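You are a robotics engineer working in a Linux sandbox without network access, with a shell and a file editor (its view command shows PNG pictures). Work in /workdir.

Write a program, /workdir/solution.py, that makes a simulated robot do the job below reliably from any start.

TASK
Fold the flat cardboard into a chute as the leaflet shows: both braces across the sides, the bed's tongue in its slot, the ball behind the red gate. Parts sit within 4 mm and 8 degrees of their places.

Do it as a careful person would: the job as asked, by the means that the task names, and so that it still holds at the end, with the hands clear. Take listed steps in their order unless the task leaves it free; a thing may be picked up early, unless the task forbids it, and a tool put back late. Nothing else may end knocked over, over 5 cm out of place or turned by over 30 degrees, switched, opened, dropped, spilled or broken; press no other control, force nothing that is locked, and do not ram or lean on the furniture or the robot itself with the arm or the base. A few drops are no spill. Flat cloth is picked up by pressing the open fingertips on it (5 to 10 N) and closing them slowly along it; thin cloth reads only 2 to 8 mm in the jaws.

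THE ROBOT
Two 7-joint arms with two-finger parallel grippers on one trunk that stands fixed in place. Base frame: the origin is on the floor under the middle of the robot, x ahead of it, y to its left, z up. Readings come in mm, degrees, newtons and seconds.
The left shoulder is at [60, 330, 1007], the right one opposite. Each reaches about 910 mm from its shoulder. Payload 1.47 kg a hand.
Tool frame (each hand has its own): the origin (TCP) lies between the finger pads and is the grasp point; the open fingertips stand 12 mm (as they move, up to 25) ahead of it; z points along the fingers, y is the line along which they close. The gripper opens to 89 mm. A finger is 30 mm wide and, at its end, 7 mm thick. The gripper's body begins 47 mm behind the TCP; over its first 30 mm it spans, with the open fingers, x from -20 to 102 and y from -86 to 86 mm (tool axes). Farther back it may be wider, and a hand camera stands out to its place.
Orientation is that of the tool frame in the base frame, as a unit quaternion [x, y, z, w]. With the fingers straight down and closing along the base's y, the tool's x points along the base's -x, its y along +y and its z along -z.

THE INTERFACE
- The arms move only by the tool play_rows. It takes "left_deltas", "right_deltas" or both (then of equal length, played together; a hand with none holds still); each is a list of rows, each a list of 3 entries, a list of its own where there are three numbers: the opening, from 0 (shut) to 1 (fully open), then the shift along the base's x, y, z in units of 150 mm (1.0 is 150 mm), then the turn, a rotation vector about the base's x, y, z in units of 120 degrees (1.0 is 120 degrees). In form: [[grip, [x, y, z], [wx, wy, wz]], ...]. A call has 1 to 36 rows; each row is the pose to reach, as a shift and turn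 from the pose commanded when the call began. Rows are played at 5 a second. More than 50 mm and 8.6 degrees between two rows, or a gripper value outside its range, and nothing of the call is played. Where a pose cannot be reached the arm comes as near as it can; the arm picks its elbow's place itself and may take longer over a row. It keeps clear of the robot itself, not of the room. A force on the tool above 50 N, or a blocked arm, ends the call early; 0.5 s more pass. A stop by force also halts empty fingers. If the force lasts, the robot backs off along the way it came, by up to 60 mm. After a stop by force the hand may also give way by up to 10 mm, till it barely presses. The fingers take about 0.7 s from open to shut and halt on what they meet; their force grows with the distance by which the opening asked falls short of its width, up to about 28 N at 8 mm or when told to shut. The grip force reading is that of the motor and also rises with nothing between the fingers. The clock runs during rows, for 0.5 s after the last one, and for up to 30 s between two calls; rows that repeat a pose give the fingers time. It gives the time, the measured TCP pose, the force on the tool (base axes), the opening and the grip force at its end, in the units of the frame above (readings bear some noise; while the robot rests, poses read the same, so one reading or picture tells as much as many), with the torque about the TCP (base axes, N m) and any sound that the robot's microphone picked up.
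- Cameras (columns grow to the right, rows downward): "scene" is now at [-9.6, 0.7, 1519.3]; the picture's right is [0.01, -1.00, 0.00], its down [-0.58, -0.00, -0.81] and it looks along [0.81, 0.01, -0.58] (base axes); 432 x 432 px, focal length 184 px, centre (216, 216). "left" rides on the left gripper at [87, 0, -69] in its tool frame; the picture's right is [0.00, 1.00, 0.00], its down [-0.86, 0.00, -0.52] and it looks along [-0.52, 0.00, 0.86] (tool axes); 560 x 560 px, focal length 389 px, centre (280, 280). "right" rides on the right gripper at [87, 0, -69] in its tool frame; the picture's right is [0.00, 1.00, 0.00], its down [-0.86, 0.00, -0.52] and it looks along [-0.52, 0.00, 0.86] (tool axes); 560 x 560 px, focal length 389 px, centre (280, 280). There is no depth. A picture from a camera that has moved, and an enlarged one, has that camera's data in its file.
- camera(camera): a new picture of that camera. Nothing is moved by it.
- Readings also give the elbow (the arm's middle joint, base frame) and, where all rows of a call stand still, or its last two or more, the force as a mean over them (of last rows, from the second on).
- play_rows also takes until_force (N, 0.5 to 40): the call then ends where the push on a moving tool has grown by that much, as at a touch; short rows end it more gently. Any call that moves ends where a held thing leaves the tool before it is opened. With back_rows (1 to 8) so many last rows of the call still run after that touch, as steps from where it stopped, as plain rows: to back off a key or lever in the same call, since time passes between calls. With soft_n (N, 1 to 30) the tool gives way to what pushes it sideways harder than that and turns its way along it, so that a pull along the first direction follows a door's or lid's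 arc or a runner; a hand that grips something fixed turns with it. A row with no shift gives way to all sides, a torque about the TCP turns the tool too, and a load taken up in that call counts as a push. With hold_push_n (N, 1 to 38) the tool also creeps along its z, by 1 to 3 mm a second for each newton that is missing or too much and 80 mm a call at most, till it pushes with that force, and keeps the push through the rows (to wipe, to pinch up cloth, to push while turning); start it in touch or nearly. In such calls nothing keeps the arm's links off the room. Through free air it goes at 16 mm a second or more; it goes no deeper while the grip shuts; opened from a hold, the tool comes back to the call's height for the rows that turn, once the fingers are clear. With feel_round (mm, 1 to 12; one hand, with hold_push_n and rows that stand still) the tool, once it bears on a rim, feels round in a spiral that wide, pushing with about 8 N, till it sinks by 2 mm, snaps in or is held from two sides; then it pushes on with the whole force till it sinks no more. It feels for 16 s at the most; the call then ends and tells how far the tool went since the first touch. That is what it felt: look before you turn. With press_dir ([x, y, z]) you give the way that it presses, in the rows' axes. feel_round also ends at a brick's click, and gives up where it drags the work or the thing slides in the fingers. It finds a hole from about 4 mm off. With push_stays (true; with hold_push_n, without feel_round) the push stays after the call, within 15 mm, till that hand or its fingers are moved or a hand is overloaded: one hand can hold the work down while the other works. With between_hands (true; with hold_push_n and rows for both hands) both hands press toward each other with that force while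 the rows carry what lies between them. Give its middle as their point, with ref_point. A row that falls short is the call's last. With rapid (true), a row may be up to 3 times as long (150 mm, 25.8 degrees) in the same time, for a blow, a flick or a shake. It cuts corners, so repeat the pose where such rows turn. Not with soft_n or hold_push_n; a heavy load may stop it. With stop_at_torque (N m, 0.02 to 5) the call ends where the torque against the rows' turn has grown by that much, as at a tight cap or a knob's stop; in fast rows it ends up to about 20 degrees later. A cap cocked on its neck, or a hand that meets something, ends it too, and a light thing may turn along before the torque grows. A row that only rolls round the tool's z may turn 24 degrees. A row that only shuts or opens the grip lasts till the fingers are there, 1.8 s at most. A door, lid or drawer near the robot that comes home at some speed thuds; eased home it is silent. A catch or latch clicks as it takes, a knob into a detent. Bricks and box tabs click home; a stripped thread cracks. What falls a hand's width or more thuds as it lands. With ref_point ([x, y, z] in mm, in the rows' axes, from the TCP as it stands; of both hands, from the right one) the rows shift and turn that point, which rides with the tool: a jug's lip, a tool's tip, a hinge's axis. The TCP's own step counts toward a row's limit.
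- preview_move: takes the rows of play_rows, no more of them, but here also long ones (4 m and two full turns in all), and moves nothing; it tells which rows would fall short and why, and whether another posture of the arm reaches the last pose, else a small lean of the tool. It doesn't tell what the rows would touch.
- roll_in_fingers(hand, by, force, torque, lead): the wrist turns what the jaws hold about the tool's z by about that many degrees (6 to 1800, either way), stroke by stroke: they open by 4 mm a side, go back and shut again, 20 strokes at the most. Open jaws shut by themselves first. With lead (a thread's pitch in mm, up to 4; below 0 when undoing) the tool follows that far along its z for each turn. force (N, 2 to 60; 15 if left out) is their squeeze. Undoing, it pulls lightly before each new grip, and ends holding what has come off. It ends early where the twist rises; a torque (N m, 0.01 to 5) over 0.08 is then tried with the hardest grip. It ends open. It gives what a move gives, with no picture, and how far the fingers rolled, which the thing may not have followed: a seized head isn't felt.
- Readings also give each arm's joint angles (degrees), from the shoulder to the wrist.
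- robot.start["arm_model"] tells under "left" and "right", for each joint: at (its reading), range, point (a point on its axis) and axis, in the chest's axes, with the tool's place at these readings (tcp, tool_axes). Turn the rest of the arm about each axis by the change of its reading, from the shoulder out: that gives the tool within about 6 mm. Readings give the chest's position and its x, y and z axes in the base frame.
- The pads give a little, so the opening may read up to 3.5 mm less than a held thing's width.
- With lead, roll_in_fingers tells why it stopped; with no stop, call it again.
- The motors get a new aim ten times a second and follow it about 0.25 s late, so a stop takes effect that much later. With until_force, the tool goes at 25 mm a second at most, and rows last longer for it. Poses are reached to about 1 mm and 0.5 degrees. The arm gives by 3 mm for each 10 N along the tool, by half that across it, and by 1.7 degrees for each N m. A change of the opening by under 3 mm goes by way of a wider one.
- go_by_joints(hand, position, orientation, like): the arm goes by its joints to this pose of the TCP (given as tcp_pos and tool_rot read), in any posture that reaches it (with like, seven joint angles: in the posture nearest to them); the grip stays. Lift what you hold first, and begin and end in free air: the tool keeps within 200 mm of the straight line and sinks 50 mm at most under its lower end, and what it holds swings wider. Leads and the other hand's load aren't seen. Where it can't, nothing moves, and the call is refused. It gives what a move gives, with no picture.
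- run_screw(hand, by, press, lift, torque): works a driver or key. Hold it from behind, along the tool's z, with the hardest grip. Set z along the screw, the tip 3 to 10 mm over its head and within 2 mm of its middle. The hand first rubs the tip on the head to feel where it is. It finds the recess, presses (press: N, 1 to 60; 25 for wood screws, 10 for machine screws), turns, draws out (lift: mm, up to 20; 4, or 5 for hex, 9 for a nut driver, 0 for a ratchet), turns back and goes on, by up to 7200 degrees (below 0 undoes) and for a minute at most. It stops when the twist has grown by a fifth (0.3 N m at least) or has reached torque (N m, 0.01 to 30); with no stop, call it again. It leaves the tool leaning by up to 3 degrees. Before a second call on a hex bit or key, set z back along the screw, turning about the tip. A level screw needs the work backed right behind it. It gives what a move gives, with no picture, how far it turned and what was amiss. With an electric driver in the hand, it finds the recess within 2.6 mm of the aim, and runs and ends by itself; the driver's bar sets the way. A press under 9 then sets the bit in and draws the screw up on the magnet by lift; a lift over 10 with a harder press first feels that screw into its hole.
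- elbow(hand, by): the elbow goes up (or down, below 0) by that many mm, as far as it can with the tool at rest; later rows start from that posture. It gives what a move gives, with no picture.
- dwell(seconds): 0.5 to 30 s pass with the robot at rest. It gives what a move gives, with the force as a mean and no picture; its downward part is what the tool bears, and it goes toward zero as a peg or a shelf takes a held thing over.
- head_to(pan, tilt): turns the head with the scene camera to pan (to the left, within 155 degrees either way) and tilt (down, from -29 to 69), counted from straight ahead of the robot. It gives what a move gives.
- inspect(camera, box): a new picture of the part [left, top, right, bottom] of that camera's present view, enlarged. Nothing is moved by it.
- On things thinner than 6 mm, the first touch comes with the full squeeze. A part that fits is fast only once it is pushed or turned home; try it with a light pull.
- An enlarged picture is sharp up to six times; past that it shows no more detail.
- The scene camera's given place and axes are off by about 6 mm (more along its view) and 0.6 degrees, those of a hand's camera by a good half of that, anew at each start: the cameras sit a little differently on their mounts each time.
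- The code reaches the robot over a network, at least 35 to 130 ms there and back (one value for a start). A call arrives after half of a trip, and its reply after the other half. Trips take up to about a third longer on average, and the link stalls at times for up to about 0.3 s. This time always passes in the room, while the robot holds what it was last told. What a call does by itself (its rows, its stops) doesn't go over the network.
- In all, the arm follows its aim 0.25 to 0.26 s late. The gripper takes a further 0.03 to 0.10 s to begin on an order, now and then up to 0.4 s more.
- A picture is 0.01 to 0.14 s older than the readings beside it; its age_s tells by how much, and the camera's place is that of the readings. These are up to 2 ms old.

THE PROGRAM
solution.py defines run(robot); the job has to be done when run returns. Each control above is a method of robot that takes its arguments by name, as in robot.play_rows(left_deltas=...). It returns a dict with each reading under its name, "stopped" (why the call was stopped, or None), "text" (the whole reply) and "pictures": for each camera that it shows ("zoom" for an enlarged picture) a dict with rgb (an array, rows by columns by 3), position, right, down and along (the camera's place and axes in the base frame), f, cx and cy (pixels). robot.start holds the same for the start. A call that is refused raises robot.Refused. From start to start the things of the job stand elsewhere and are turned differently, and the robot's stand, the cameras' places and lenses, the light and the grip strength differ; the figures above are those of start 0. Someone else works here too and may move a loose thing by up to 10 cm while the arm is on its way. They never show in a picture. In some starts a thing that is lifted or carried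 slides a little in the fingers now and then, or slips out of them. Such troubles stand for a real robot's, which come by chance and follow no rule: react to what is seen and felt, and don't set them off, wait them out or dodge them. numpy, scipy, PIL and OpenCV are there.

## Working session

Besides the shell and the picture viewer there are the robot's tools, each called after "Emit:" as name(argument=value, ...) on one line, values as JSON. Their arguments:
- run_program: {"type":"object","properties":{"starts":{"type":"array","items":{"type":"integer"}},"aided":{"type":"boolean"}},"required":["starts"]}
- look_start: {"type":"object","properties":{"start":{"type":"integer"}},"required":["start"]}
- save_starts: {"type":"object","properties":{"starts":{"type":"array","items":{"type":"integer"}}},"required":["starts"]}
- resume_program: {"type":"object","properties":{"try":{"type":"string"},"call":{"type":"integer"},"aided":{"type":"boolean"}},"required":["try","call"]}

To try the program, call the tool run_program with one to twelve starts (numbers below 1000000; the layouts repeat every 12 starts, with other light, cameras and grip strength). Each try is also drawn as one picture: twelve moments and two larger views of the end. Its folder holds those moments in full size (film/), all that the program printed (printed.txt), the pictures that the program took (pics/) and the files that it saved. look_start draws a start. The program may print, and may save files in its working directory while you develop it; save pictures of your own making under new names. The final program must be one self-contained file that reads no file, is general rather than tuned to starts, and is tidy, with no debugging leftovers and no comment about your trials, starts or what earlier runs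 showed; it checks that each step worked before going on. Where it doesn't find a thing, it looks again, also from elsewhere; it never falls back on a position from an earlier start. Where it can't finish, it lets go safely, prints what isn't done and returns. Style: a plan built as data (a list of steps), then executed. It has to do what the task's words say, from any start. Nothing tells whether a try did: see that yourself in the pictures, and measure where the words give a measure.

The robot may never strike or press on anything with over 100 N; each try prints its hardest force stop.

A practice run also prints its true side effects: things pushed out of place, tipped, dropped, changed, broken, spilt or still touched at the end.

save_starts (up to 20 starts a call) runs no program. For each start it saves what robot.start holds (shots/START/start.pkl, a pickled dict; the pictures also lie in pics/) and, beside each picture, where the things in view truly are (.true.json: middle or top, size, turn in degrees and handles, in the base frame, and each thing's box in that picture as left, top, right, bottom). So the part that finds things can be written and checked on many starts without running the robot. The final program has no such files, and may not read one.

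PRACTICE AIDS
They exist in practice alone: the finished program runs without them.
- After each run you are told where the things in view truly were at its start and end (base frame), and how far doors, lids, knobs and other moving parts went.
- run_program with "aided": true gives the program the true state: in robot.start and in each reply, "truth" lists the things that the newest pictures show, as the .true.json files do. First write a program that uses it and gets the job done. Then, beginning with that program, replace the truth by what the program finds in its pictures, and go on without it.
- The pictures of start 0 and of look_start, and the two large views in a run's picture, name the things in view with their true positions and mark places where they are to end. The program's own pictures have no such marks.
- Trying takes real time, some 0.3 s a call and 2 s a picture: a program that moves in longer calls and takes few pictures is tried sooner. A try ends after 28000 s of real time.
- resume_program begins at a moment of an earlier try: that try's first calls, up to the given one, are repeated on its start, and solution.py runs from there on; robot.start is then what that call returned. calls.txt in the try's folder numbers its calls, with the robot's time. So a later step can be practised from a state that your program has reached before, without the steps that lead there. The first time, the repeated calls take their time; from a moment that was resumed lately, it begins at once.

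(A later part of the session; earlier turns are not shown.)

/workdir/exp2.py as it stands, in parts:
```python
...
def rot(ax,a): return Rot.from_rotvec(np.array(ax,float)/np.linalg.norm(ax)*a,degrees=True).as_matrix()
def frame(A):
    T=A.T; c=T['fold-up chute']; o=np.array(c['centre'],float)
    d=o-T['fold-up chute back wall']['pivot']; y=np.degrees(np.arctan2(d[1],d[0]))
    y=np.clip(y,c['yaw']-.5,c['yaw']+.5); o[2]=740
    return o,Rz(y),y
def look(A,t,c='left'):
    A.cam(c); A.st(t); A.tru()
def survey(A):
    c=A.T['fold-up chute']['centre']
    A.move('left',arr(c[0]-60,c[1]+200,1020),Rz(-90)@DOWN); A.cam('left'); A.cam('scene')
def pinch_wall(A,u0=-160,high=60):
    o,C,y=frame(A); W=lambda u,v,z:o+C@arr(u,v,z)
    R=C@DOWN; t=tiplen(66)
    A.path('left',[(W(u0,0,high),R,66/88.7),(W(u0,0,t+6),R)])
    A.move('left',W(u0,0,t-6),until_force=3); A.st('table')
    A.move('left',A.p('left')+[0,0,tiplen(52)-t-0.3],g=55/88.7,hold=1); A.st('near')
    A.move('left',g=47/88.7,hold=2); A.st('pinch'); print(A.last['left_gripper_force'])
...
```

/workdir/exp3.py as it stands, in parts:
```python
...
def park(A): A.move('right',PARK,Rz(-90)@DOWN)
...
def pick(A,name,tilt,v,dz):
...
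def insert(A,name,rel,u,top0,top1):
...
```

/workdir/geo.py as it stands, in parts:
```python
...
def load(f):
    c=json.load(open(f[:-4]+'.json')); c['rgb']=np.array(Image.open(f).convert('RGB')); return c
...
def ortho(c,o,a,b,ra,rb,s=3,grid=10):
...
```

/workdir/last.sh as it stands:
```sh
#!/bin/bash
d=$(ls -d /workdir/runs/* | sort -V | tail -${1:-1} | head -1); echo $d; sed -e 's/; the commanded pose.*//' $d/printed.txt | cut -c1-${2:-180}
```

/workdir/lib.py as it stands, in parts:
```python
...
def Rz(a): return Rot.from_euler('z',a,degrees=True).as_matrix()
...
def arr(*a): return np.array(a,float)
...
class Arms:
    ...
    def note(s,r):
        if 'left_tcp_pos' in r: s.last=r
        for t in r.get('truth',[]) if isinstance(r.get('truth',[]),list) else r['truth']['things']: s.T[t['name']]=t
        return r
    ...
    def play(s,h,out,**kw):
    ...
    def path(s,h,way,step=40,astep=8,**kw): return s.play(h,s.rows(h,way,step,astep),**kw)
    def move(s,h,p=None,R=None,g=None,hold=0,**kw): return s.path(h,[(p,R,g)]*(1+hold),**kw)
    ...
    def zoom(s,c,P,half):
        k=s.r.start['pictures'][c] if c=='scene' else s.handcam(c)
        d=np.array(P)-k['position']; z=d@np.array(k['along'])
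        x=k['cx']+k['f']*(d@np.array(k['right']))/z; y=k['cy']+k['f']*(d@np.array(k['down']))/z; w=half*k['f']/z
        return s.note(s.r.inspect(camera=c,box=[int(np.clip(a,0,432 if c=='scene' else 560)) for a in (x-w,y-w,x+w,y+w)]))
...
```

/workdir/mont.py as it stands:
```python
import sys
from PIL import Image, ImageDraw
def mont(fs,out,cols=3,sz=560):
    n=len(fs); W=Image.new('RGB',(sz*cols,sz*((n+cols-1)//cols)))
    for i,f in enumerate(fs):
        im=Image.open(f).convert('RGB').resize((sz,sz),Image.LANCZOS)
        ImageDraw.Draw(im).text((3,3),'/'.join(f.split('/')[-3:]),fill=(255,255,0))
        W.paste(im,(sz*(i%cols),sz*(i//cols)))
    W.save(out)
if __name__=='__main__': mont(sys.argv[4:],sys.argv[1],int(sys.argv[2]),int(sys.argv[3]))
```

View /workdir/runs/024_start11/film.png

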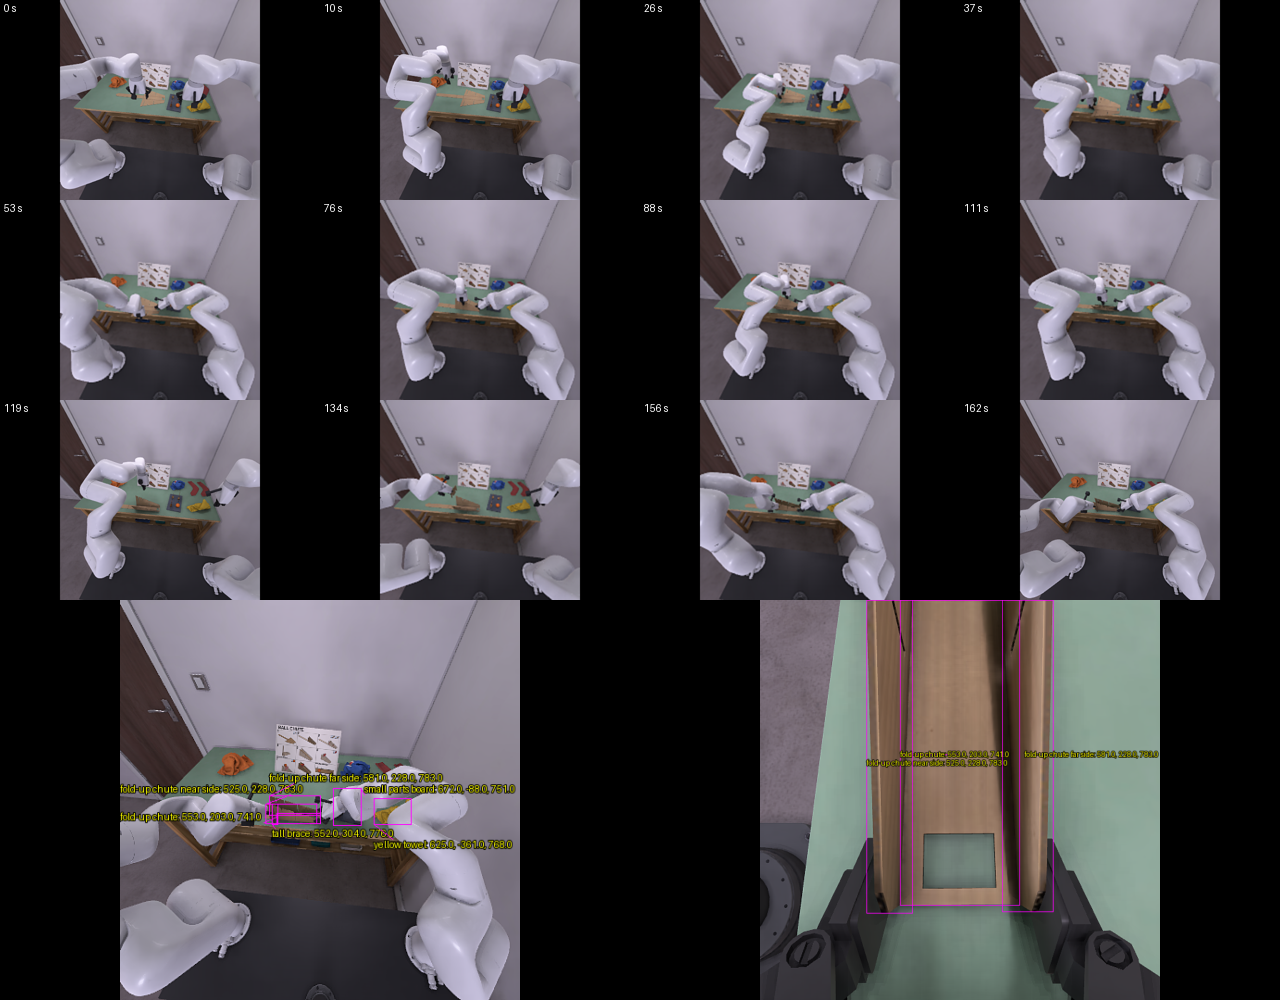

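```bash
cd /workdir; ls runs/024_start11/pics/*.png | xargs -n1 basename | tr '\n' ' '; tail -5 runs/024_start11/calls.txt; python3 mont.py m.png 4 480 $(ls runs/024_start11/pics/*{left,right}.png | sort | tail -18 | head -12)
```

```text
000_left.png 000_right.png 000_scene.png 004_left.png 005_scene.png 013_left.png 016_left.png 024_left.png 028_left.png 031_left.png 033_left.png 038_left.png 041_left.png 043_left.png 045_left.png 048_left.png 050_left.png 052_left.png 053_scene.png 056_left.png 058_left.png 064_left.png 067_left.png 069_left.png 071_left.png 074_left.png 076_left.png 078_left.png 079_scene.png 082_left.png 084_left.png 086_left.png 087_right.png 090_right.png 091_scene.png 093_left.png 096_left.png 100_left.png 103_left.png 104_right.png 105_scene.png 108_right.png 111_right.png 112_left.png 114_left.png 116_left.png 118_left.png 120_left.png 123_left.png 125_left.png 126_scene.png 129_left.png 106 158.1 s camera
107 158.2 s camera
108 159.6 s play_rows
109 161.5 s play_rows
110 161.6 s camera
```

View /workdir/m.png

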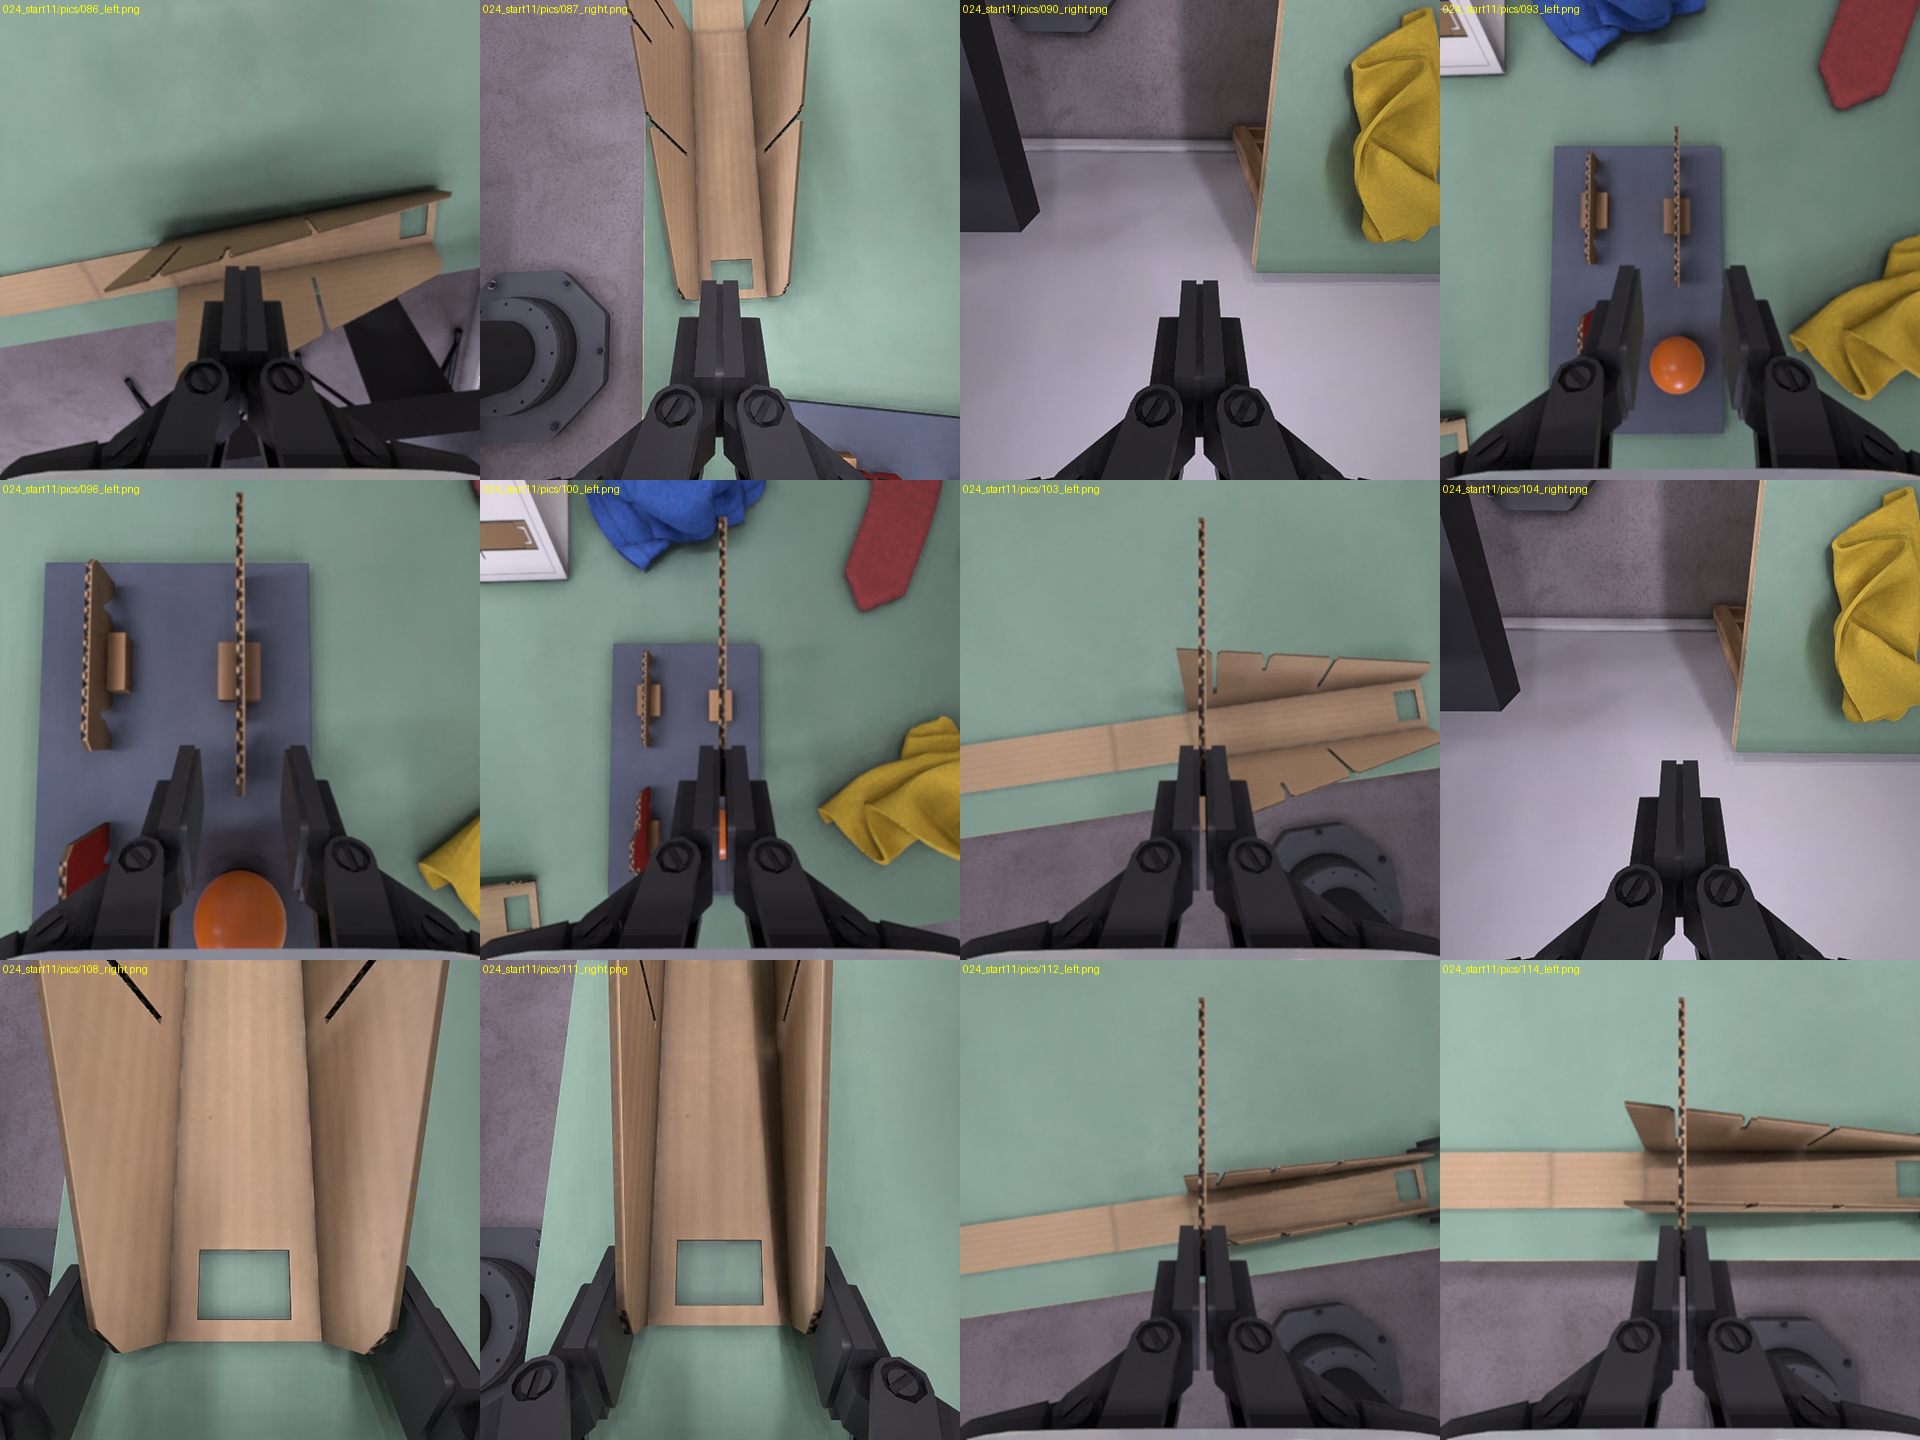

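```bash
cd /workdir; cat >> exp3.py <<'E'
def unsqueeze(A):
    R=A.R('right'); p=A.p('right')
    A.move('right',p+R[:,2]*3,g=72/88.7,hold=1); A.move('right',p-R[:,2]*120); park(A)
def over(A,x=0,y=0,z=1000):
    c=A.T['fold-up chute']['centre']
    A.move('left',arr(c[0]+x,c[1]+y,z),Rz(180)@DOWN); look(A,'over')
def lift_strip(A,d=200,a1=108,a2=20):
    o,C,y=frame(A); W=lambda u,v,z:o+C@arr(u,v,z)
    pinch_wall(A,u0=-215-d,high=250)
    p0,R0,g=A.p('left'),A.R('left'),A.g['left']; V=C[:,1]
    H1=W(-130,0,1.5); H2=W(-215,0,1.5)
    def pose(a,b):
        Q1,Q2=rot(V,a),rot(V,b)
        return (H1+Q1@(H2+Q2@(p0-H2)-H1),Q1@Q2@R0,g)
    A.play('left',[pose(a,0) for a in np.linspace(0,45,12)[1:]]); look(A,'45')
    A.play('left',[pose(a,0) for a in np.linspace(45,90,12)[1:]]); look(A,'90'); A.cam('scene'); A.tru()
    A.play('left',[pose(a,0) for a in np.linspace(90,a1,6)[1:]]); look(A,'over')
    A.note(A.r.dwell(seconds=12)); look(A,'held'); A.cam('scene')
    return pose
E
cat > solution.py <<'E'
import sys; sys.path.insert(0,'/workdir')
from exp3 import *
def run(robot):
    A=Arms(robot)
    A.move('left',A.p('left')+[0,0,80])
    unsqueeze(A); A.cam('scene'); over(A,0,-150); over(A,0,100)
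    rel=pick(A,'low brace',22,-32.5,6)
    A.move('left',arr(520,250,1000)); A.cam('left')
    insert(A,'low brace',rel,10,115,30)
    over(A,0,100)
    A.move('left',arr(550,560,1000),Rz(-90)@DOWN); A.cam('left')
    lift_strip(A)
E
```

```text
(no output)
```

Emit:
resume_program(try="024_start11", call=110, aided=true)

```text
start 11: the program ran to its end; ended at 234 s after 53 calls; force stops 0; side effects: fr card bed is still touched; picture: runs/025_start11/film.png
truly, at the start (base frame, mm): fold-up chute middle [716.0, 161.0, 741.0], turned -91.0 degrees; tall brace middle [726.0, -132.0, 785.0], turned -8.0 degrees; low brace middle [741.0, -63.0, 767.0], turned -8.0 degrees; red gate middle [613.0, -45.0, 784.0], turned -8.0 degrees; orange ball middle [608.0, -115.0, 771.0], turned -98.0 degrees; fold-up chute near side middle [647.0, 187.0, 741.0], turned to 0.0 degrees (shut 90.0, open 0.0)
truly, at the end (base frame, mm): fold-up chute middle [552.0, 132.0, 757.0], turned -89.0 degrees; orange ball middle [607.0, -115.0, 771.0], turned -99.0 degrees; fold-up chute long bed middle [551.0, 289.0, 949.0], turned to 65.9 degrees (shut 109.0, open 0.0); fold-up chute back wall middle [549.0, 294.0, 799.0], turned to 34.2 degrees (shut 90.0, open 0.0); fold-up chute near side middle [523.0, 151.0, 801.0], turned to 89.1 degrees (shut 90.0, open 0.0); fold-up chute far side middle [581.0, 152.0, 801.0], turned to 88.5 degrees (shut 90.0, open 0.0); yellow towel middle [625.0, -361.0, 768.0]; small parts board middle [671.0, -89.0, 751.0], turned -98.0 degrees
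truly, parts that move: fold-up chute near side turns from 90 (shut) to 0 (open) degrees: 0 at the start, 0 to 123 on the way, 89.1 at the end; fold-up chute back wall turns from 90 (shut) to 0 (open) degrees: -0 at the start, -0.9 to 35.3 on the way, 34.2 at the end; fold-up chute far side turns from 90 (shut) to 0 (open) degrees: 0 at the start, -0.2 to 124 on the way, 88.5 at the end; fold-up chute long bed turns from 109 (shut) to 0 (open) degrees: 0 at the start, -0.3 to 65.9 on the way, 65.9 at the end
 side', 89.1)]
      [737.0, -63.0, 767.0] 0
in 30 | L [498.5 189.9 777.7] [-0.8  0.2  0.5] 0.1 | R [ 403.2 -328.3 1060.7] [-0.1  0.2 -0.6] 72.7
   truth [553.0, 204.0, 741.0] -89.0 0 [('back wall', 0.0), ('far side', 88.5), ('long bed', -0.0), ('near side', 89.1)]
      [737.0, -63.0, 767.0] 0
left it | L [454.  184.4 889.3] [ 0.2 -0.3 -0.6] 20.1 | R [ 403.2 -328.2 1060.7] [0.6 0.5 0.8] 72.7
   truth [553.0, 204.0, 741.0] -89.0 0 [('back wall', 0.0), ('far side', 88.5), ('long bed', -0.0), ('near side', 89.1)]
{'name': 'low brace', 'centre': [737.0, -63.0, 767.0], 'size': [92.0, 3.0, 30.0], 'yaw': -9.0, 'tilt': 0, 'foot_top_z': [752.0, 782.0]}
over | L [552.8 307.  999.7] [-0.5  0.2 -1.3] 20.1 | R [ 403.2 -328.2 1060.7] [-0.3 -1.4 -0.3] 72.7
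   truth [553.0, 204.0, 741.0] -89.0 0 [('back wall', 0.0), ('far side', 88.5), ('long bed', -0.0), ('near side', 89.1)]
  STOP stopped in row 1 (left hand): the force on the tool changed by as much as was asked; the commanded pose now lies on the row's line, as far along as the tool got
table | L [547.8 618.8 759.7] [-0.5  0.6  0. ] 65.9 | R [ 403.1 -328.3 1060.7] [ 0.   0.2 -0.6] 72.7
near | L [546.5 618.7 762.1] [0.8 0.5 1.4] 55.5 | R [ 403.2 -328.3 1060.7] [-1.  -0.5  0.1] 72.7
pinch | L [546.6 618.7 762.9] [-0.1 -0.7  3. ] 50.7 | R [ 403.1 -328.3 1060.7] [-0.1  0.   0.2] 72.7
8.1
45 | L [549.5 520.5 959.8] [0.3 0.3 0.4] 50.7 | R [ 403.1 -328.2 1060.8] [-0.9  0.3 -0.4] 72.7
   truth [556.0, 184.0, 757.0] -89.0 7 [('back wall', 14.7), ('far side', 88.5), ('long bed', 22.6), ('near side', 89.1)]
90 | L [ 550.7  311.9 1022.8] [0.9 0.8 0. ] 50.7 | R [ 403.1 -328.4 1060.7] [ 0.6  0.  -0.2] 72.7
   truth [554.0, 132.0, 762.0] -89.0 9 [('back wall', 14.7), ('far side', 88.5), ('long bed', 63.1), ('near side', 89.1)]
   truth [554.0, 132.0, 762.0] -89.0 9 [('back wall', 18.4), ('far side', 88.5), ('long bed', 63.1), ('near side', 89.1)]
  ! left hand out of reach, approached as far as the arm can: row 4 (row 4: the arm would meet the robot's body; short by 5.0 mm and 1.0 degrees)
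over | L [ 552.2  246.6 1013.9] [-0.2  1.3  0.2] 50.7 | R [ 403.1 -328.3 1060.7] [ 0.6  0.4 -0.4] 72.7
   truth [552.0, 132.0, 756.0] -89.0 6 [('back wall', 34.9), ('far side', 88.5), ('long bed', 65.3), ('near side', 89.1)]
held | L [ 552.2  247.  1013.8] [-0.4  0.6 -0.6] 50.7 | R [ 403.2 -328.3 1060.7] [ 0.3 -0.3  0.2] 72.7
   truth [552.0, 132.0, 757.0] -89.0 7 [('back wall', 34.2), ('far side', 88.5), ('long bed', 65.9), ('near side', 89.1)]
```

```bash
/workdir/last.sh | sed -e 's/| R .*//' 
```

```text
/workdir/runs/025_start11
over | L [551.1  51.  999.1] [-0.9  0.6 -0.3] 20.0 
   truth [552.0, 203.0, 741.0] -89.0 0 [('back wall', 0.0), ('far side', 88.9), ('long bed', -0.0), ('near side', 88.7)]
over | L [ 554.6  299.2 1001.6] [-0.2  0.3 -0.3] 20.0 
   truth [552.0, 203.0, 741.0] -89.0 0 [('back wall', 0.0), ('far side', 88.9), ('long bed', -0.0), ('near side', 88.7)]
at | L [689.3 -57.9 789.6] [ 0.5 -0.1 -0.3] 30.0 
gripped | L [689.2 -57.9 789.6] [0.2 0.6 1.1] 2.9 
lifting | L [687.  -53.9 813.6] [ 1.   0.  -0.4] 0.1 
  STOP stopped in row 2 (left hand): the held thing left the tool
lifted | L [688.6 -54.7 819.1] [-0.8 -0.2  1.3] 0.1 
   truth [552.0, 203.0, 741.0] -89.0 0 [('back wall', 0.0), ('far side', 88.9), ('long bed', -0.0), ('near side', 88.7)]
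{'name': 'low brace', 'centre': [737.0, -63.0, 767.0], 'size': [92.0, 3.0, 30.0], 'yaw': -9.0, 'tilt': 0, 'foot_top_z': [752.0, 782.0]}
over | L [500.8 188.5 864.1] [ 0.3  0.1 -0.1] 0.1 
   truth [552.0, 203.0, 741.0] -89.0 0 [('back wall', 0.0), ('far side', 88.9), ('long bed', -0.0), ('near side', 88.7)]
{'name': 'low brace', 'centre': [737.0, -63.0, 767.0], 'size': [92.0, 3.0, 30.0], 'yaw': -9.0, 'tilt': 0, 'foot_top_z': [752.0, 782.0]} [1.5 1.7 1.5]
in 98 | L [497.8 192.3 846.4] [-0.1  0.6 -0.1] 0.1 
   truth [552.0, 203.0, 741.0] -89.0 0 [('back wall', 0.0), ('far side', 88.9), ('long bed', -0.0), ('near side', 88.7)]
      [737.0, -63.0, 767.0] 0
in 81 | L [497.  188.8 828.8] [-0.2  0.6 -0.5] 0.1 
   truth [552.0, 203.0, 741.0] -89.0 0 [('back wall', 0.0), ('far side', 88.9), ('long bed', -0.0), ('near side', 88.7)]
      [737.0, -63.0, 767.0] 0
in 64 | L [500.3 190.5 810.7] [ 0.1 -0.3 -0.4] 0.1 
   truth [553.0, 204.0, 741.0] -89.0 0 [('back wall', 0.0), ('far side', 88.5), ('long bed', -0.0), ('near side', 89.1)]
      [737.0, -63.0, 767.0] 0
in 47 | L [498.6 189.5 794. ] [-0.5  0.5 -0.6] 0.1 
   truth [553.0, 204.0, 741.0] -89.0 0 [('back wall', 0.0), ('far side', 88.5), ('long bed', -0.0), ('near side', 89.1)]
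      [737.0, -63.0, 767.0] 0
in 30 | L [498.5 189.9 777.7] [-0.8  0.2  0.5] 0.1 
   truth [553.0, 204.0, 741.0] -89.0 0 [('back wall', 0.0), ('far side', 88.5), ('long bed', -0.0), ('near side', 89.1)]
      [737.0, -63.0, 767.0] 0
left it | L [454.  184.4 889.3] [ 0.2 -0.3 -0.6] 20.1 
   truth [553.0, 204.0, 741.0] -89.0 0 [('back wall', 0.0), ('far side', 88.5), ('long bed', -0.0), ('near side', 89.1)]
{'name': 'low brace', 'centre': [737.0, -63.0, 767.0], 'size': [92.0, 3.0, 30.0], 'yaw': -9.0, 'tilt': 0, 'foot_top_z': [752.0, 782.0]}
over | L [552.8 307.  999.7] [-0.5  0.2 -1.3] 20.1 
   truth [553.0, 204.0, 741.0] -89.0 0 [('back wall', 0.0), ('far side', 88.5), ('long bed', -0.0), ('near side', 89.1)]
  STOP stopped in row 1 (left hand): the force on the tool changed by as much as was asked
table | L [547.8 618.8 759.7] [-0.5  0.6  0. ] 65.9 
near | L [546.5 618.7 762.1] [0.8 0.5 1.4] 55.5 
pinch | L [546.6 618.7 762.9] [-0.1 -0.7  3. ] 50.7 
8.1
45 | L [549.5 520.5 959.8] [0.3 0.3 0.4] 50.7 
   truth [556.0, 184.0, 757.0] -89.0 7 [('back wall', 14.7), ('far side', 88.5), ('long bed', 22.6), ('near side', 89.1)]
90 | L [ 550.7  311.9 1022.8] [0.9 0.8 0. ] 50.7 
   truth [554.0, 132.0, 762.0] -89.0 9 [('back wall', 14.7), ('far side', 88.5), ('long bed', 63.1), ('near side', 89.1)]
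   truth [554.0, 132.0, 762.0] -89.0 9 [('back wall', 18.4), ('far side', 88.5), ('long bed', 63.1), ('near side', 89.1)]
  ! left hand out of reach, approached as far as the arm can: row 4 (row 4: the arm would meet the robot's body; short by 5.0 mm and 1.0 degrees)
over | L [ 552.2  246.6 1013.9] [-0.2  1.3  0.2] 50.7 
   truth [552.0, 132.0, 756.0] -89.0 6 [('back wall', 34.9), ('far side', 88.5), ('long bed', 65.3), ('near side', 89.1)]
held | L [ 552.2  247.  1013.8] [-0.4  0.6 -0.6] 50.7 
   truth [552.0, 132.0, 757.0] -89.0 7 [('back wall', 34.2), ('far side', 88.5), ('long bed', 65.9), ('near side', 89.1)]
```

```bash
cd /workdir; cat > solution.py <<'E'
import sys; sys.path.insert(0,'/workdir')
from exp3 import *
def aim(A,h,P,cam,yaw):
    d=arr(*P)-cam; d/=np.linalg.norm(d)
    x=arr(np.cos(np.radians(yaw)),np.sin(np.radians(yaw)),0)
    right=np.cross(d,x); right/=np.linalg.norm(right); down=np.cross(d,right)
    M=np.array([[0,1,0],[-.8565,0,-.516],[-.516,0,.8565]])
    R=np.array([right,down,d]).T@M
    A.move(h,cam-R@arr(87,0,-69),R,1)
def run(robot):
    A=Arms(robot)
    survey(A); o,C,y=frame(A)
    A.move('left',o+C@arr(-380,0,170),C@DOWN); A.cam('left'); A.zoom('left',o+C@arr(-455,0,3),50); A.zoom('left',o+C@arr(-350,0,3),140)
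    print([ (k,v) for k,v in A.T.items() if 'chute' in k])
    park(A)
    for n in ('red gate','low brace','tall brace'):
        P=arr(*A.T[n]['centre'])
        A.move('left',P+arr(0,120,200),Rz(-90)@DOWN)
        A.move('left',P+arr(0,110,50 if n!='tall brace' else 90),Rx(-25)@Rz(-90)@DOWN); A.cam('left'); A.zoom('left',P,70); print(A.T[n])
        A.move('left',P+arr(0,120,200),Rz(-90)@DOWN)
E
```

```text
(no output)
```

Emit:
run_program(starts=[4], aided=true)

```text
start 4: the program ran to its end; ended at 27 s after 24 calls; force stops 0; side effects: none; picture: runs/026_start4/film.png
truly, at the start (base frame, mm): fold-up chute middle [558.0, 240.0, 741.0], turned -93.0 degrees; tall brace middle [611.0, -71.0, 785.0], turned -3.0 degrees; low brace middle [620.0, -1.0, 767.0], turned -3.0 degrees; red gate middle [490.0, 6.0, 784.0], turned -3.0 degrees; orange ball middle [491.0, -64.0, 771.0], turned -93.0 degrees; small parts board middle [553.0, -33.0, 751.0], turned -93.0 degrees; yellow towel middle [525.0, -311.0, 768.0]; fold-up chute near side middle [490.0, 269.0, 741.0], turned to 0.0 degrees (shut 90.0, open 0.0); fold-up chute far side middle [629.0, 261.0, 741.0], turned to 0.0 degrees (shut 90.0, open 0.0); fold-up chute back wall middle [568.0, 413.0, 741.0], turned to -0.0 degrees (shut 90.0, open 0.0)
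truly, at the end (base frame, mm): fold-up chute middle [558.0, 240.0, 741.0], turned -93.0 degrees; tall brace middle [611.0, -71.0, 785.0], turned -3.0 degrees; low brace middle [620.0, -1.0, 767.0], turned -3.0 degrees; red gate middle [490.0, 6.0, 784.0], turned -3.0 degrees; orange ball middle [491.0, -64.0, 771.0], turned -93.0 degrees; small parts board middle [553.0, -33.0, 751.0], turned -93.0 degrees; fold-up chute far side middle [629.0, 261.0, 741.0], turned to 0.0 degrees (shut 90.0, open 0.0); yellow towel middle [525.0, -311.0, 768.0]; fold-up chute near side middle [490.0, 269.0, 741.0], turned to 0.0 degrees (shut 90.0, open 0.0); chute leaflet middle [863.0, 252.0, 873.0], turned -81.0 degrees; blue t-shirt middle [880.0, -82.0, 771.0]; fold-up chute back wall middle [568.0, 413.0, 741.0], turned to -0.0 degrees (shut 90.0, open 0.0)
truly, parts that move: fold-up chute near side turns from 90 (shut) to 0 (open) degrees: 0 at the start, 0 to 0 on the way, 0 at the end; fold-up chute far side turns from 90 (shut) to 0 (open) degrees: 0 at the start, 0 to 0 on the way, 0 at the end; fold-up chute back wall turns from 90 (shut) to 0 (open) degrees: -0 at the start, -0 to -0 on the way, -0 at the end; fold-up chute long bed turns from 109 (shut) to 0 (open) degrees: 0 at the start, 0 to 0 on the way, 0 at the end
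[('fold-up chute', {'name': 'fold-up chute', 'centre': [558.0, 240.0, 741.0], 'size': [260.0, 56.0, 3.0], 'yaw': -93.0, 'tilt': 0, 'foot_top_z': [740.0, 743.0]}), ('fold-up chute near side', {'name': 'fold-up chute near side', 'centre': [490.0, 269.0, 741.0], 'handles': [[425.0, 378.0, 741.0]], 'moves': 'turns', 'axis': [0.06, 1.0, 0.0], 'pivot': [530.0, 242.0, 741.0], 'now': 0.0, 'shut_open': [90.0, 0.0]}), ('fold-up chute far side', {'name': 'fold-up chute far side', 'centre': [629.0, 261.0, 741.0], 'handles': [[706.0, 362.0, 741.0]], 'moves': 'turns', 'axis': [-0.06, -1.0, 0.0], 'pivot': [586.0, 239.0, 741.0], 'now': 0.0, 'shut_open': [90.0, 0.0]}), ('fold-up chute back wall', {'name': 'fold-up chute back wall', 'centre': [568.0, 413.0, 741.0], 'moves': 'turns', 'axis': [1.0, -0.06, 0.0], 'pivot': [566.0, 370.0, 741.0], 'now': -0.0, 'shut_open': [90.0, 0.0]}), ('fold-up chute long bed', {'name': 'fold-up chute long bed', 'centre': [578.0, 583.0, 741.0], 'handles': [[585.0, 709.0, 741.0]], 'moves': 'turns', 'axis': [1.0, -0.06, 0.0], 'pivot': [570.0, 455.0, 741.0], 'now': 0.0, 'shut_open': [109.0, 0.0]})]
  STOP stopped in row 5 (right hand): the arm was blocked (forearm on something outside); the commanded pose is now the measured one
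{'name': 'red gate', 'centre': [490.0, 6.0, 784.0], 'size': [92.0, 3.0, 65.0], 'yaw': -3.0, 'tilt': 0, 'foot_top_z': [752.0, 817.0]}
{'name': 'low brace', 'centre': [620.0, -1.0, 767.0], 'size': [92.0, 3.0, 30.0], 'yaw': -3.0, 'tilt': 0, 'foot_top_z': [752.0, 782.0]}
{'name': 'tall brace', 'centre': [611.0, -71.0, 785.0], 'size': [112.0, 3.0, 67.0], 'yaw': -3.0, 'tilt': 0, 'foot_top_z': [752.0, 819.0]}
```

```bash
cd /workdir; ./last.sh 1 1500; d=$(ls -d runs/* | tail -1); python3 mont.py m.png 3 600 $(ls $d/pics/*zoom.png) $(ls $d/pics/*left.png | tail -1); cat $(ls $d/pics/*zoom.json | head -1)
```

```text
/workdir/runs/026_start4
[('fold-up chute', {'name': 'fold-up chute', 'centre': [558.0, 240.0, 741.0], 'size': [260.0, 56.0, 3.0], 'yaw': -93.0, 'tilt': 0, 'foot_top_z': [740.0, 743.0]}), ('fold-up chute near side', {'name': 'fold-up chute near side', 'centre': [490.0, 269.0, 741.0], 'handles': [[425.0, 378.0, 741.0]], 'moves': 'turns', 'axis': [0.06, 1.0, 0.0], 'pivot': [530.0, 242.0, 741.0], 'now': 0.0, 'shut_open': [90.0, 0.0]}), ('fold-up chute far side', {'name': 'fold-up chute far side', 'centre': [629.0, 261.0, 741.0], 'handles': [[706.0, 362.0, 741.0]], 'moves': 'turns', 'axis': [-0.06, -1.0, 0.0], 'pivot': [586.0, 239.0, 741.0], 'now': 0.0, 'shut_open': [90.0, 0.0]}), ('fold-up chute back wall', {'name': 'fold-up chute back wall', 'centre': [568.0, 413.0, 741.0], 'moves': 'turns', 'axis': [1.0, -0.06, 0.0], 'pivot': [566.0, 370.0, 741.0], 'now': -0.0, 'shut_open': [90.0, 0.0]}), ('fold-up chute long bed', {'name': 'fold-up chute long bed', 'centre': [578.0, 583.0, 741.0], 'handles': [[585.0, 709.0, 741.0]], 'moves': 'turns', 'axis': [1.0, -0.06, 0.0], 'pivot': [570.0, 455.0, 741.0], 'now': 0.0, 'shut_open': [109.0, 0.0]})]
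  STOP stopped in row 5 (right hand): the arm was blocked (forearm on something outside)
{'name': 'red gate', 'centre': [490.0, 6.0, 784.0], 'size': [92.0, 3.0, 65.0], 'yaw': -3.0, 'tilt': 0, 'foot_top_z': [752.0, 817.0]}
{'name': 'low brace', 'centre': [620.0, -1.0, 767.0], 'size': [92.0, 3.0, 30.0], 'yaw': -3.0, 'tilt': 0, 'foot_top_z': [752.0, 782.0]}
{'name': 'tall brace', 'centre': [611.0, -71.0, 785.0], 'size': [112.0, 3.0, 67.0], 'yaw': -3.0, 'tilt': 0, 'foot_top_z': [752.0, 819.0]}
{"position": [588.2, 706.9, 980.5], "right": [0.9981, -0.0612, 0.0058], "down": [-0.0555, -0.8553, 0.5153], "along": [-0.0267, -0.5146, -0.857], "f": 1172.2, "cx": 295.1, "cy": 843.0, "age_s": 0.031}
```

View /workdir/m.png

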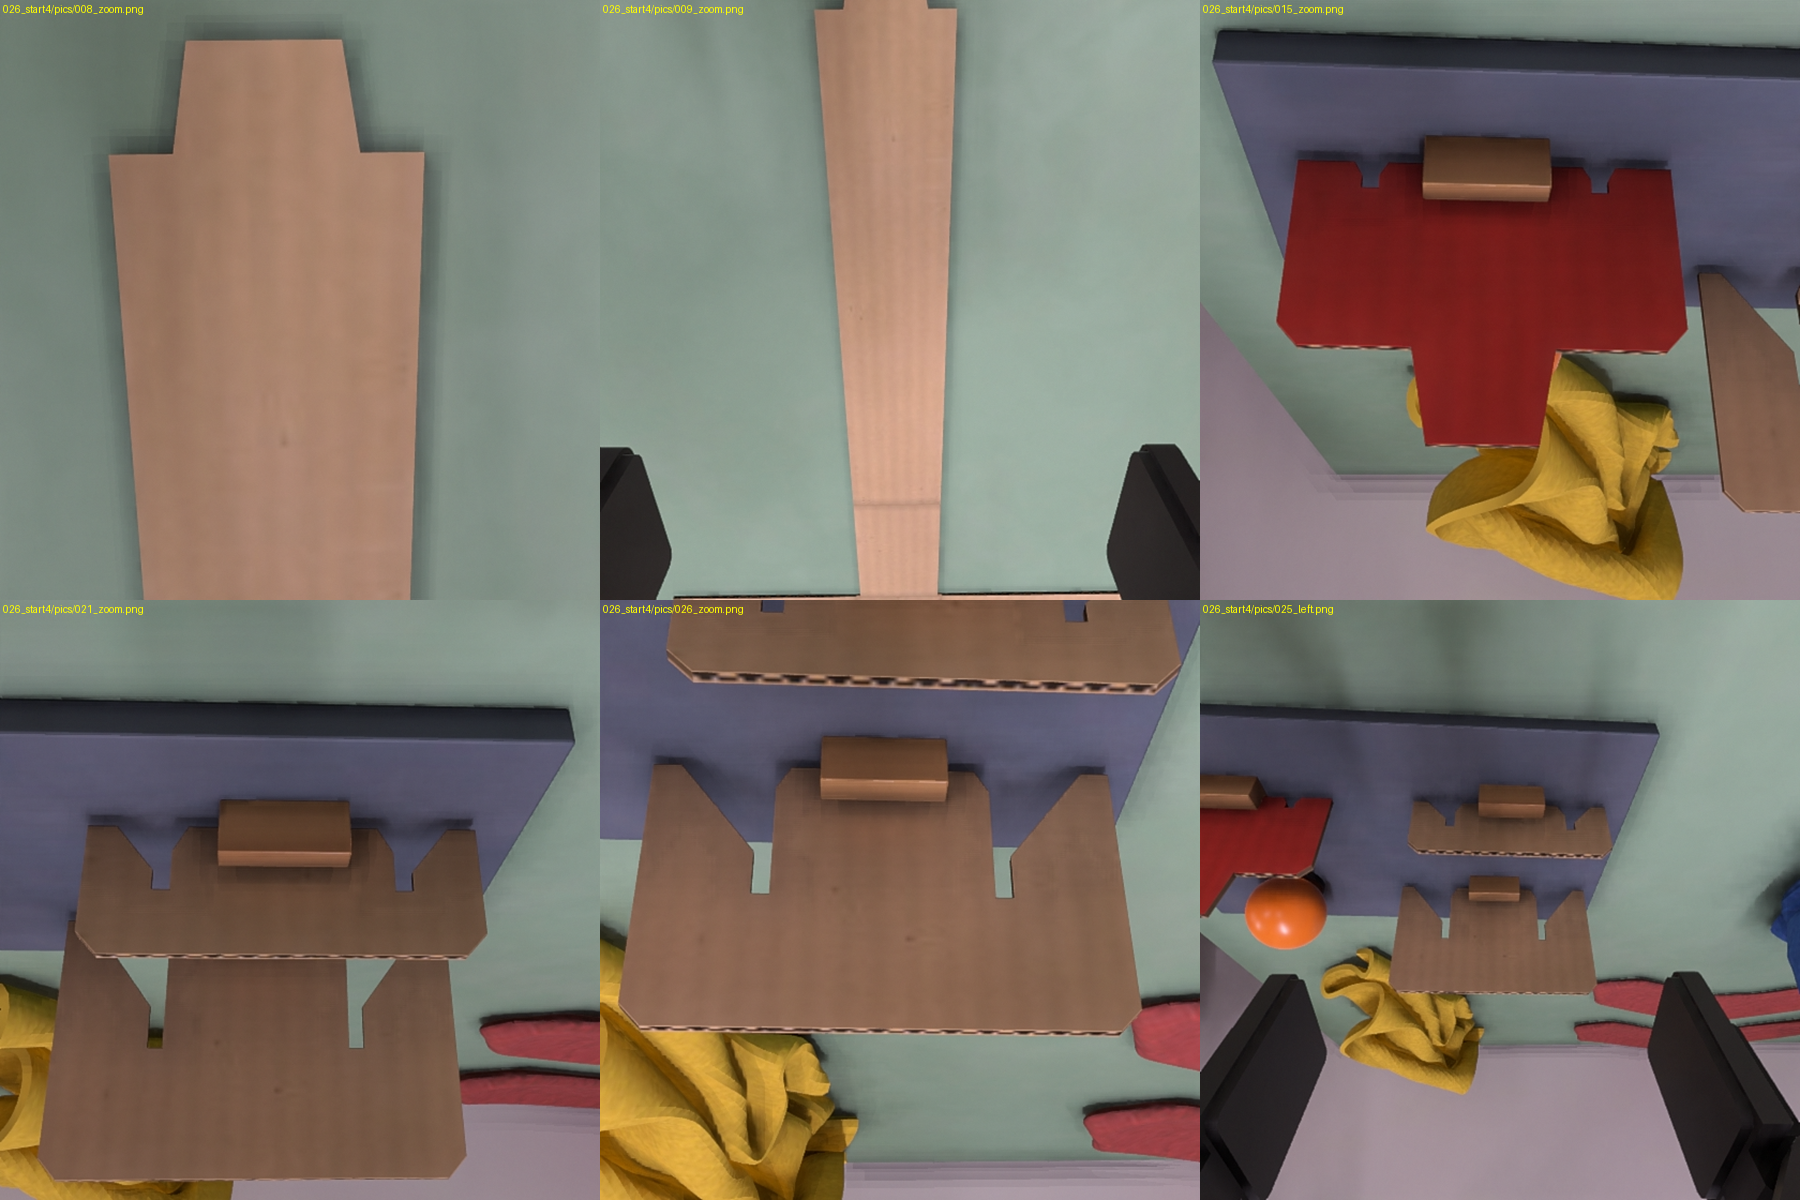

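```bash
cd /workdir; cat > o1.py <<'E'
from geo import *
from lib import *
d='runs/026_start4/pics/'
ims=[]
B=Rz(-3)
for f,P in (('015',(490,6,752)),('021',(620,-1,752)),('026',(611,-71,752))):
    c=load(d+f+'_zoom.png'); ims.append(ortho(c,arr(*P)+B@arr(0,1.5,0),B[:,0],arr(0,0,1),(-65,65),(-8,74),s=7,grid=5))
c=load(d+'008_zoom.png'); C=Rz(-93.4); ims.append(ortho(c,arr(558,240,743),C[:,1],-C[:,0],(-65,65),(410,492),s=7,grid=5))
Image.fromarray(np.vstack([np.hstack(ims[:2]),np.hstack(ims[2:])])).save('m.png')
E
python3 o1.py
```

```text
(no output)
```

View /workdir/m.png

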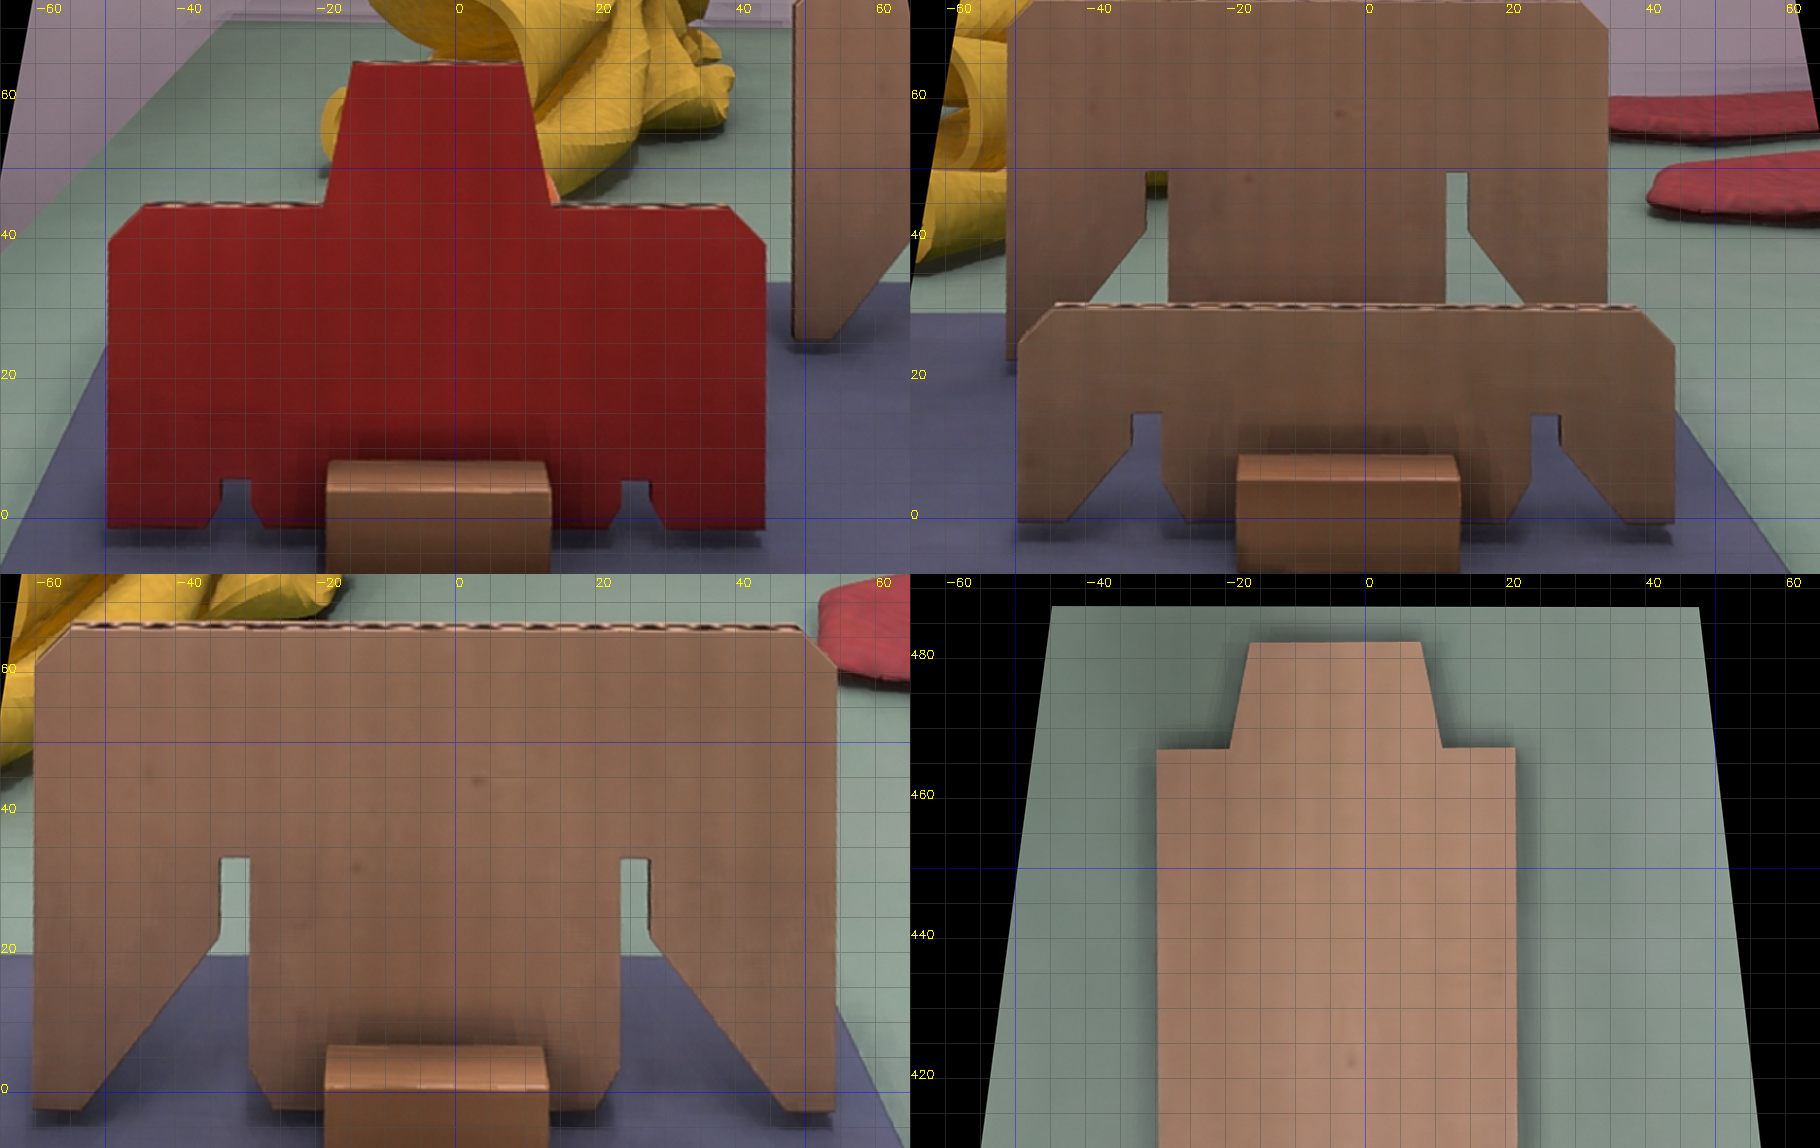

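```bash
cd /workdir; cat > solution.py <<'E'
import sys; sys.path.insert(0,'/workdir')
from exp3 import *
def run(robot):
    A=Arms(robot); h='left'
    c=A.p(h); Rc=A.R(h)
    def go(d,w=(0,0,0),n=None,hold=0):
        nonlocal c,Rc
        d=arr(*d); w=arr(*w); n=n or int(max(np.linalg.norm(d)/40,np.linalg.norm(w)/8))+1
        r=A.note(robot.play_rows(left_deltas=[[1,list(d*min(k,n)/n/150),list(w*min(k,n)/n/120)] for k in range(1,n+1+hold)]))
        c=c+d; Rc=Rot.from_rotvec(w,degrees=True).as_matrix()@Rc
        print(d,w,n,hold,'err',A.p(h)-c,Rot.from_matrix(A.R(h)@Rc.T).as_rotvec(degrees=True).round(2).tolist(),r['stopped'])
    go((0,0,0),(0,0,-90)); go((0,0,0),(0,0,-90)); go((150,0,-100),(0,-30,0)); go((0,0,0),hold=3); go((0,0,0),hold=10)
    for d in [(0,0,-40),(0,0,-40),(0,0,40),(0,0,40),(0,20,0),(0,-20,0),(20,0,0),(-20,0,0)]: go(d,n=6)
    for d in [(1,0,0)]*3+[(-1,0,0)]*3+[(0,1,0)]*3+[(0,-1,0)]*3+[(0,0,1)]*3+[(0,0,-1)]*3: go(d)
    go((130,-330,-50)); go((0,0,0),hold=3)
    for d in [(0,0,-40),(0,0,20),(0,0,100)]: go(d,n=6)
    go((-130,330,0)); go((0,0,0),hold=3)
    for i in range(4): go((0,0,-20),n=5)
    print(A.last['text']); print(A.last['left_tool_rot'])
E
```

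```text
(no output)
```

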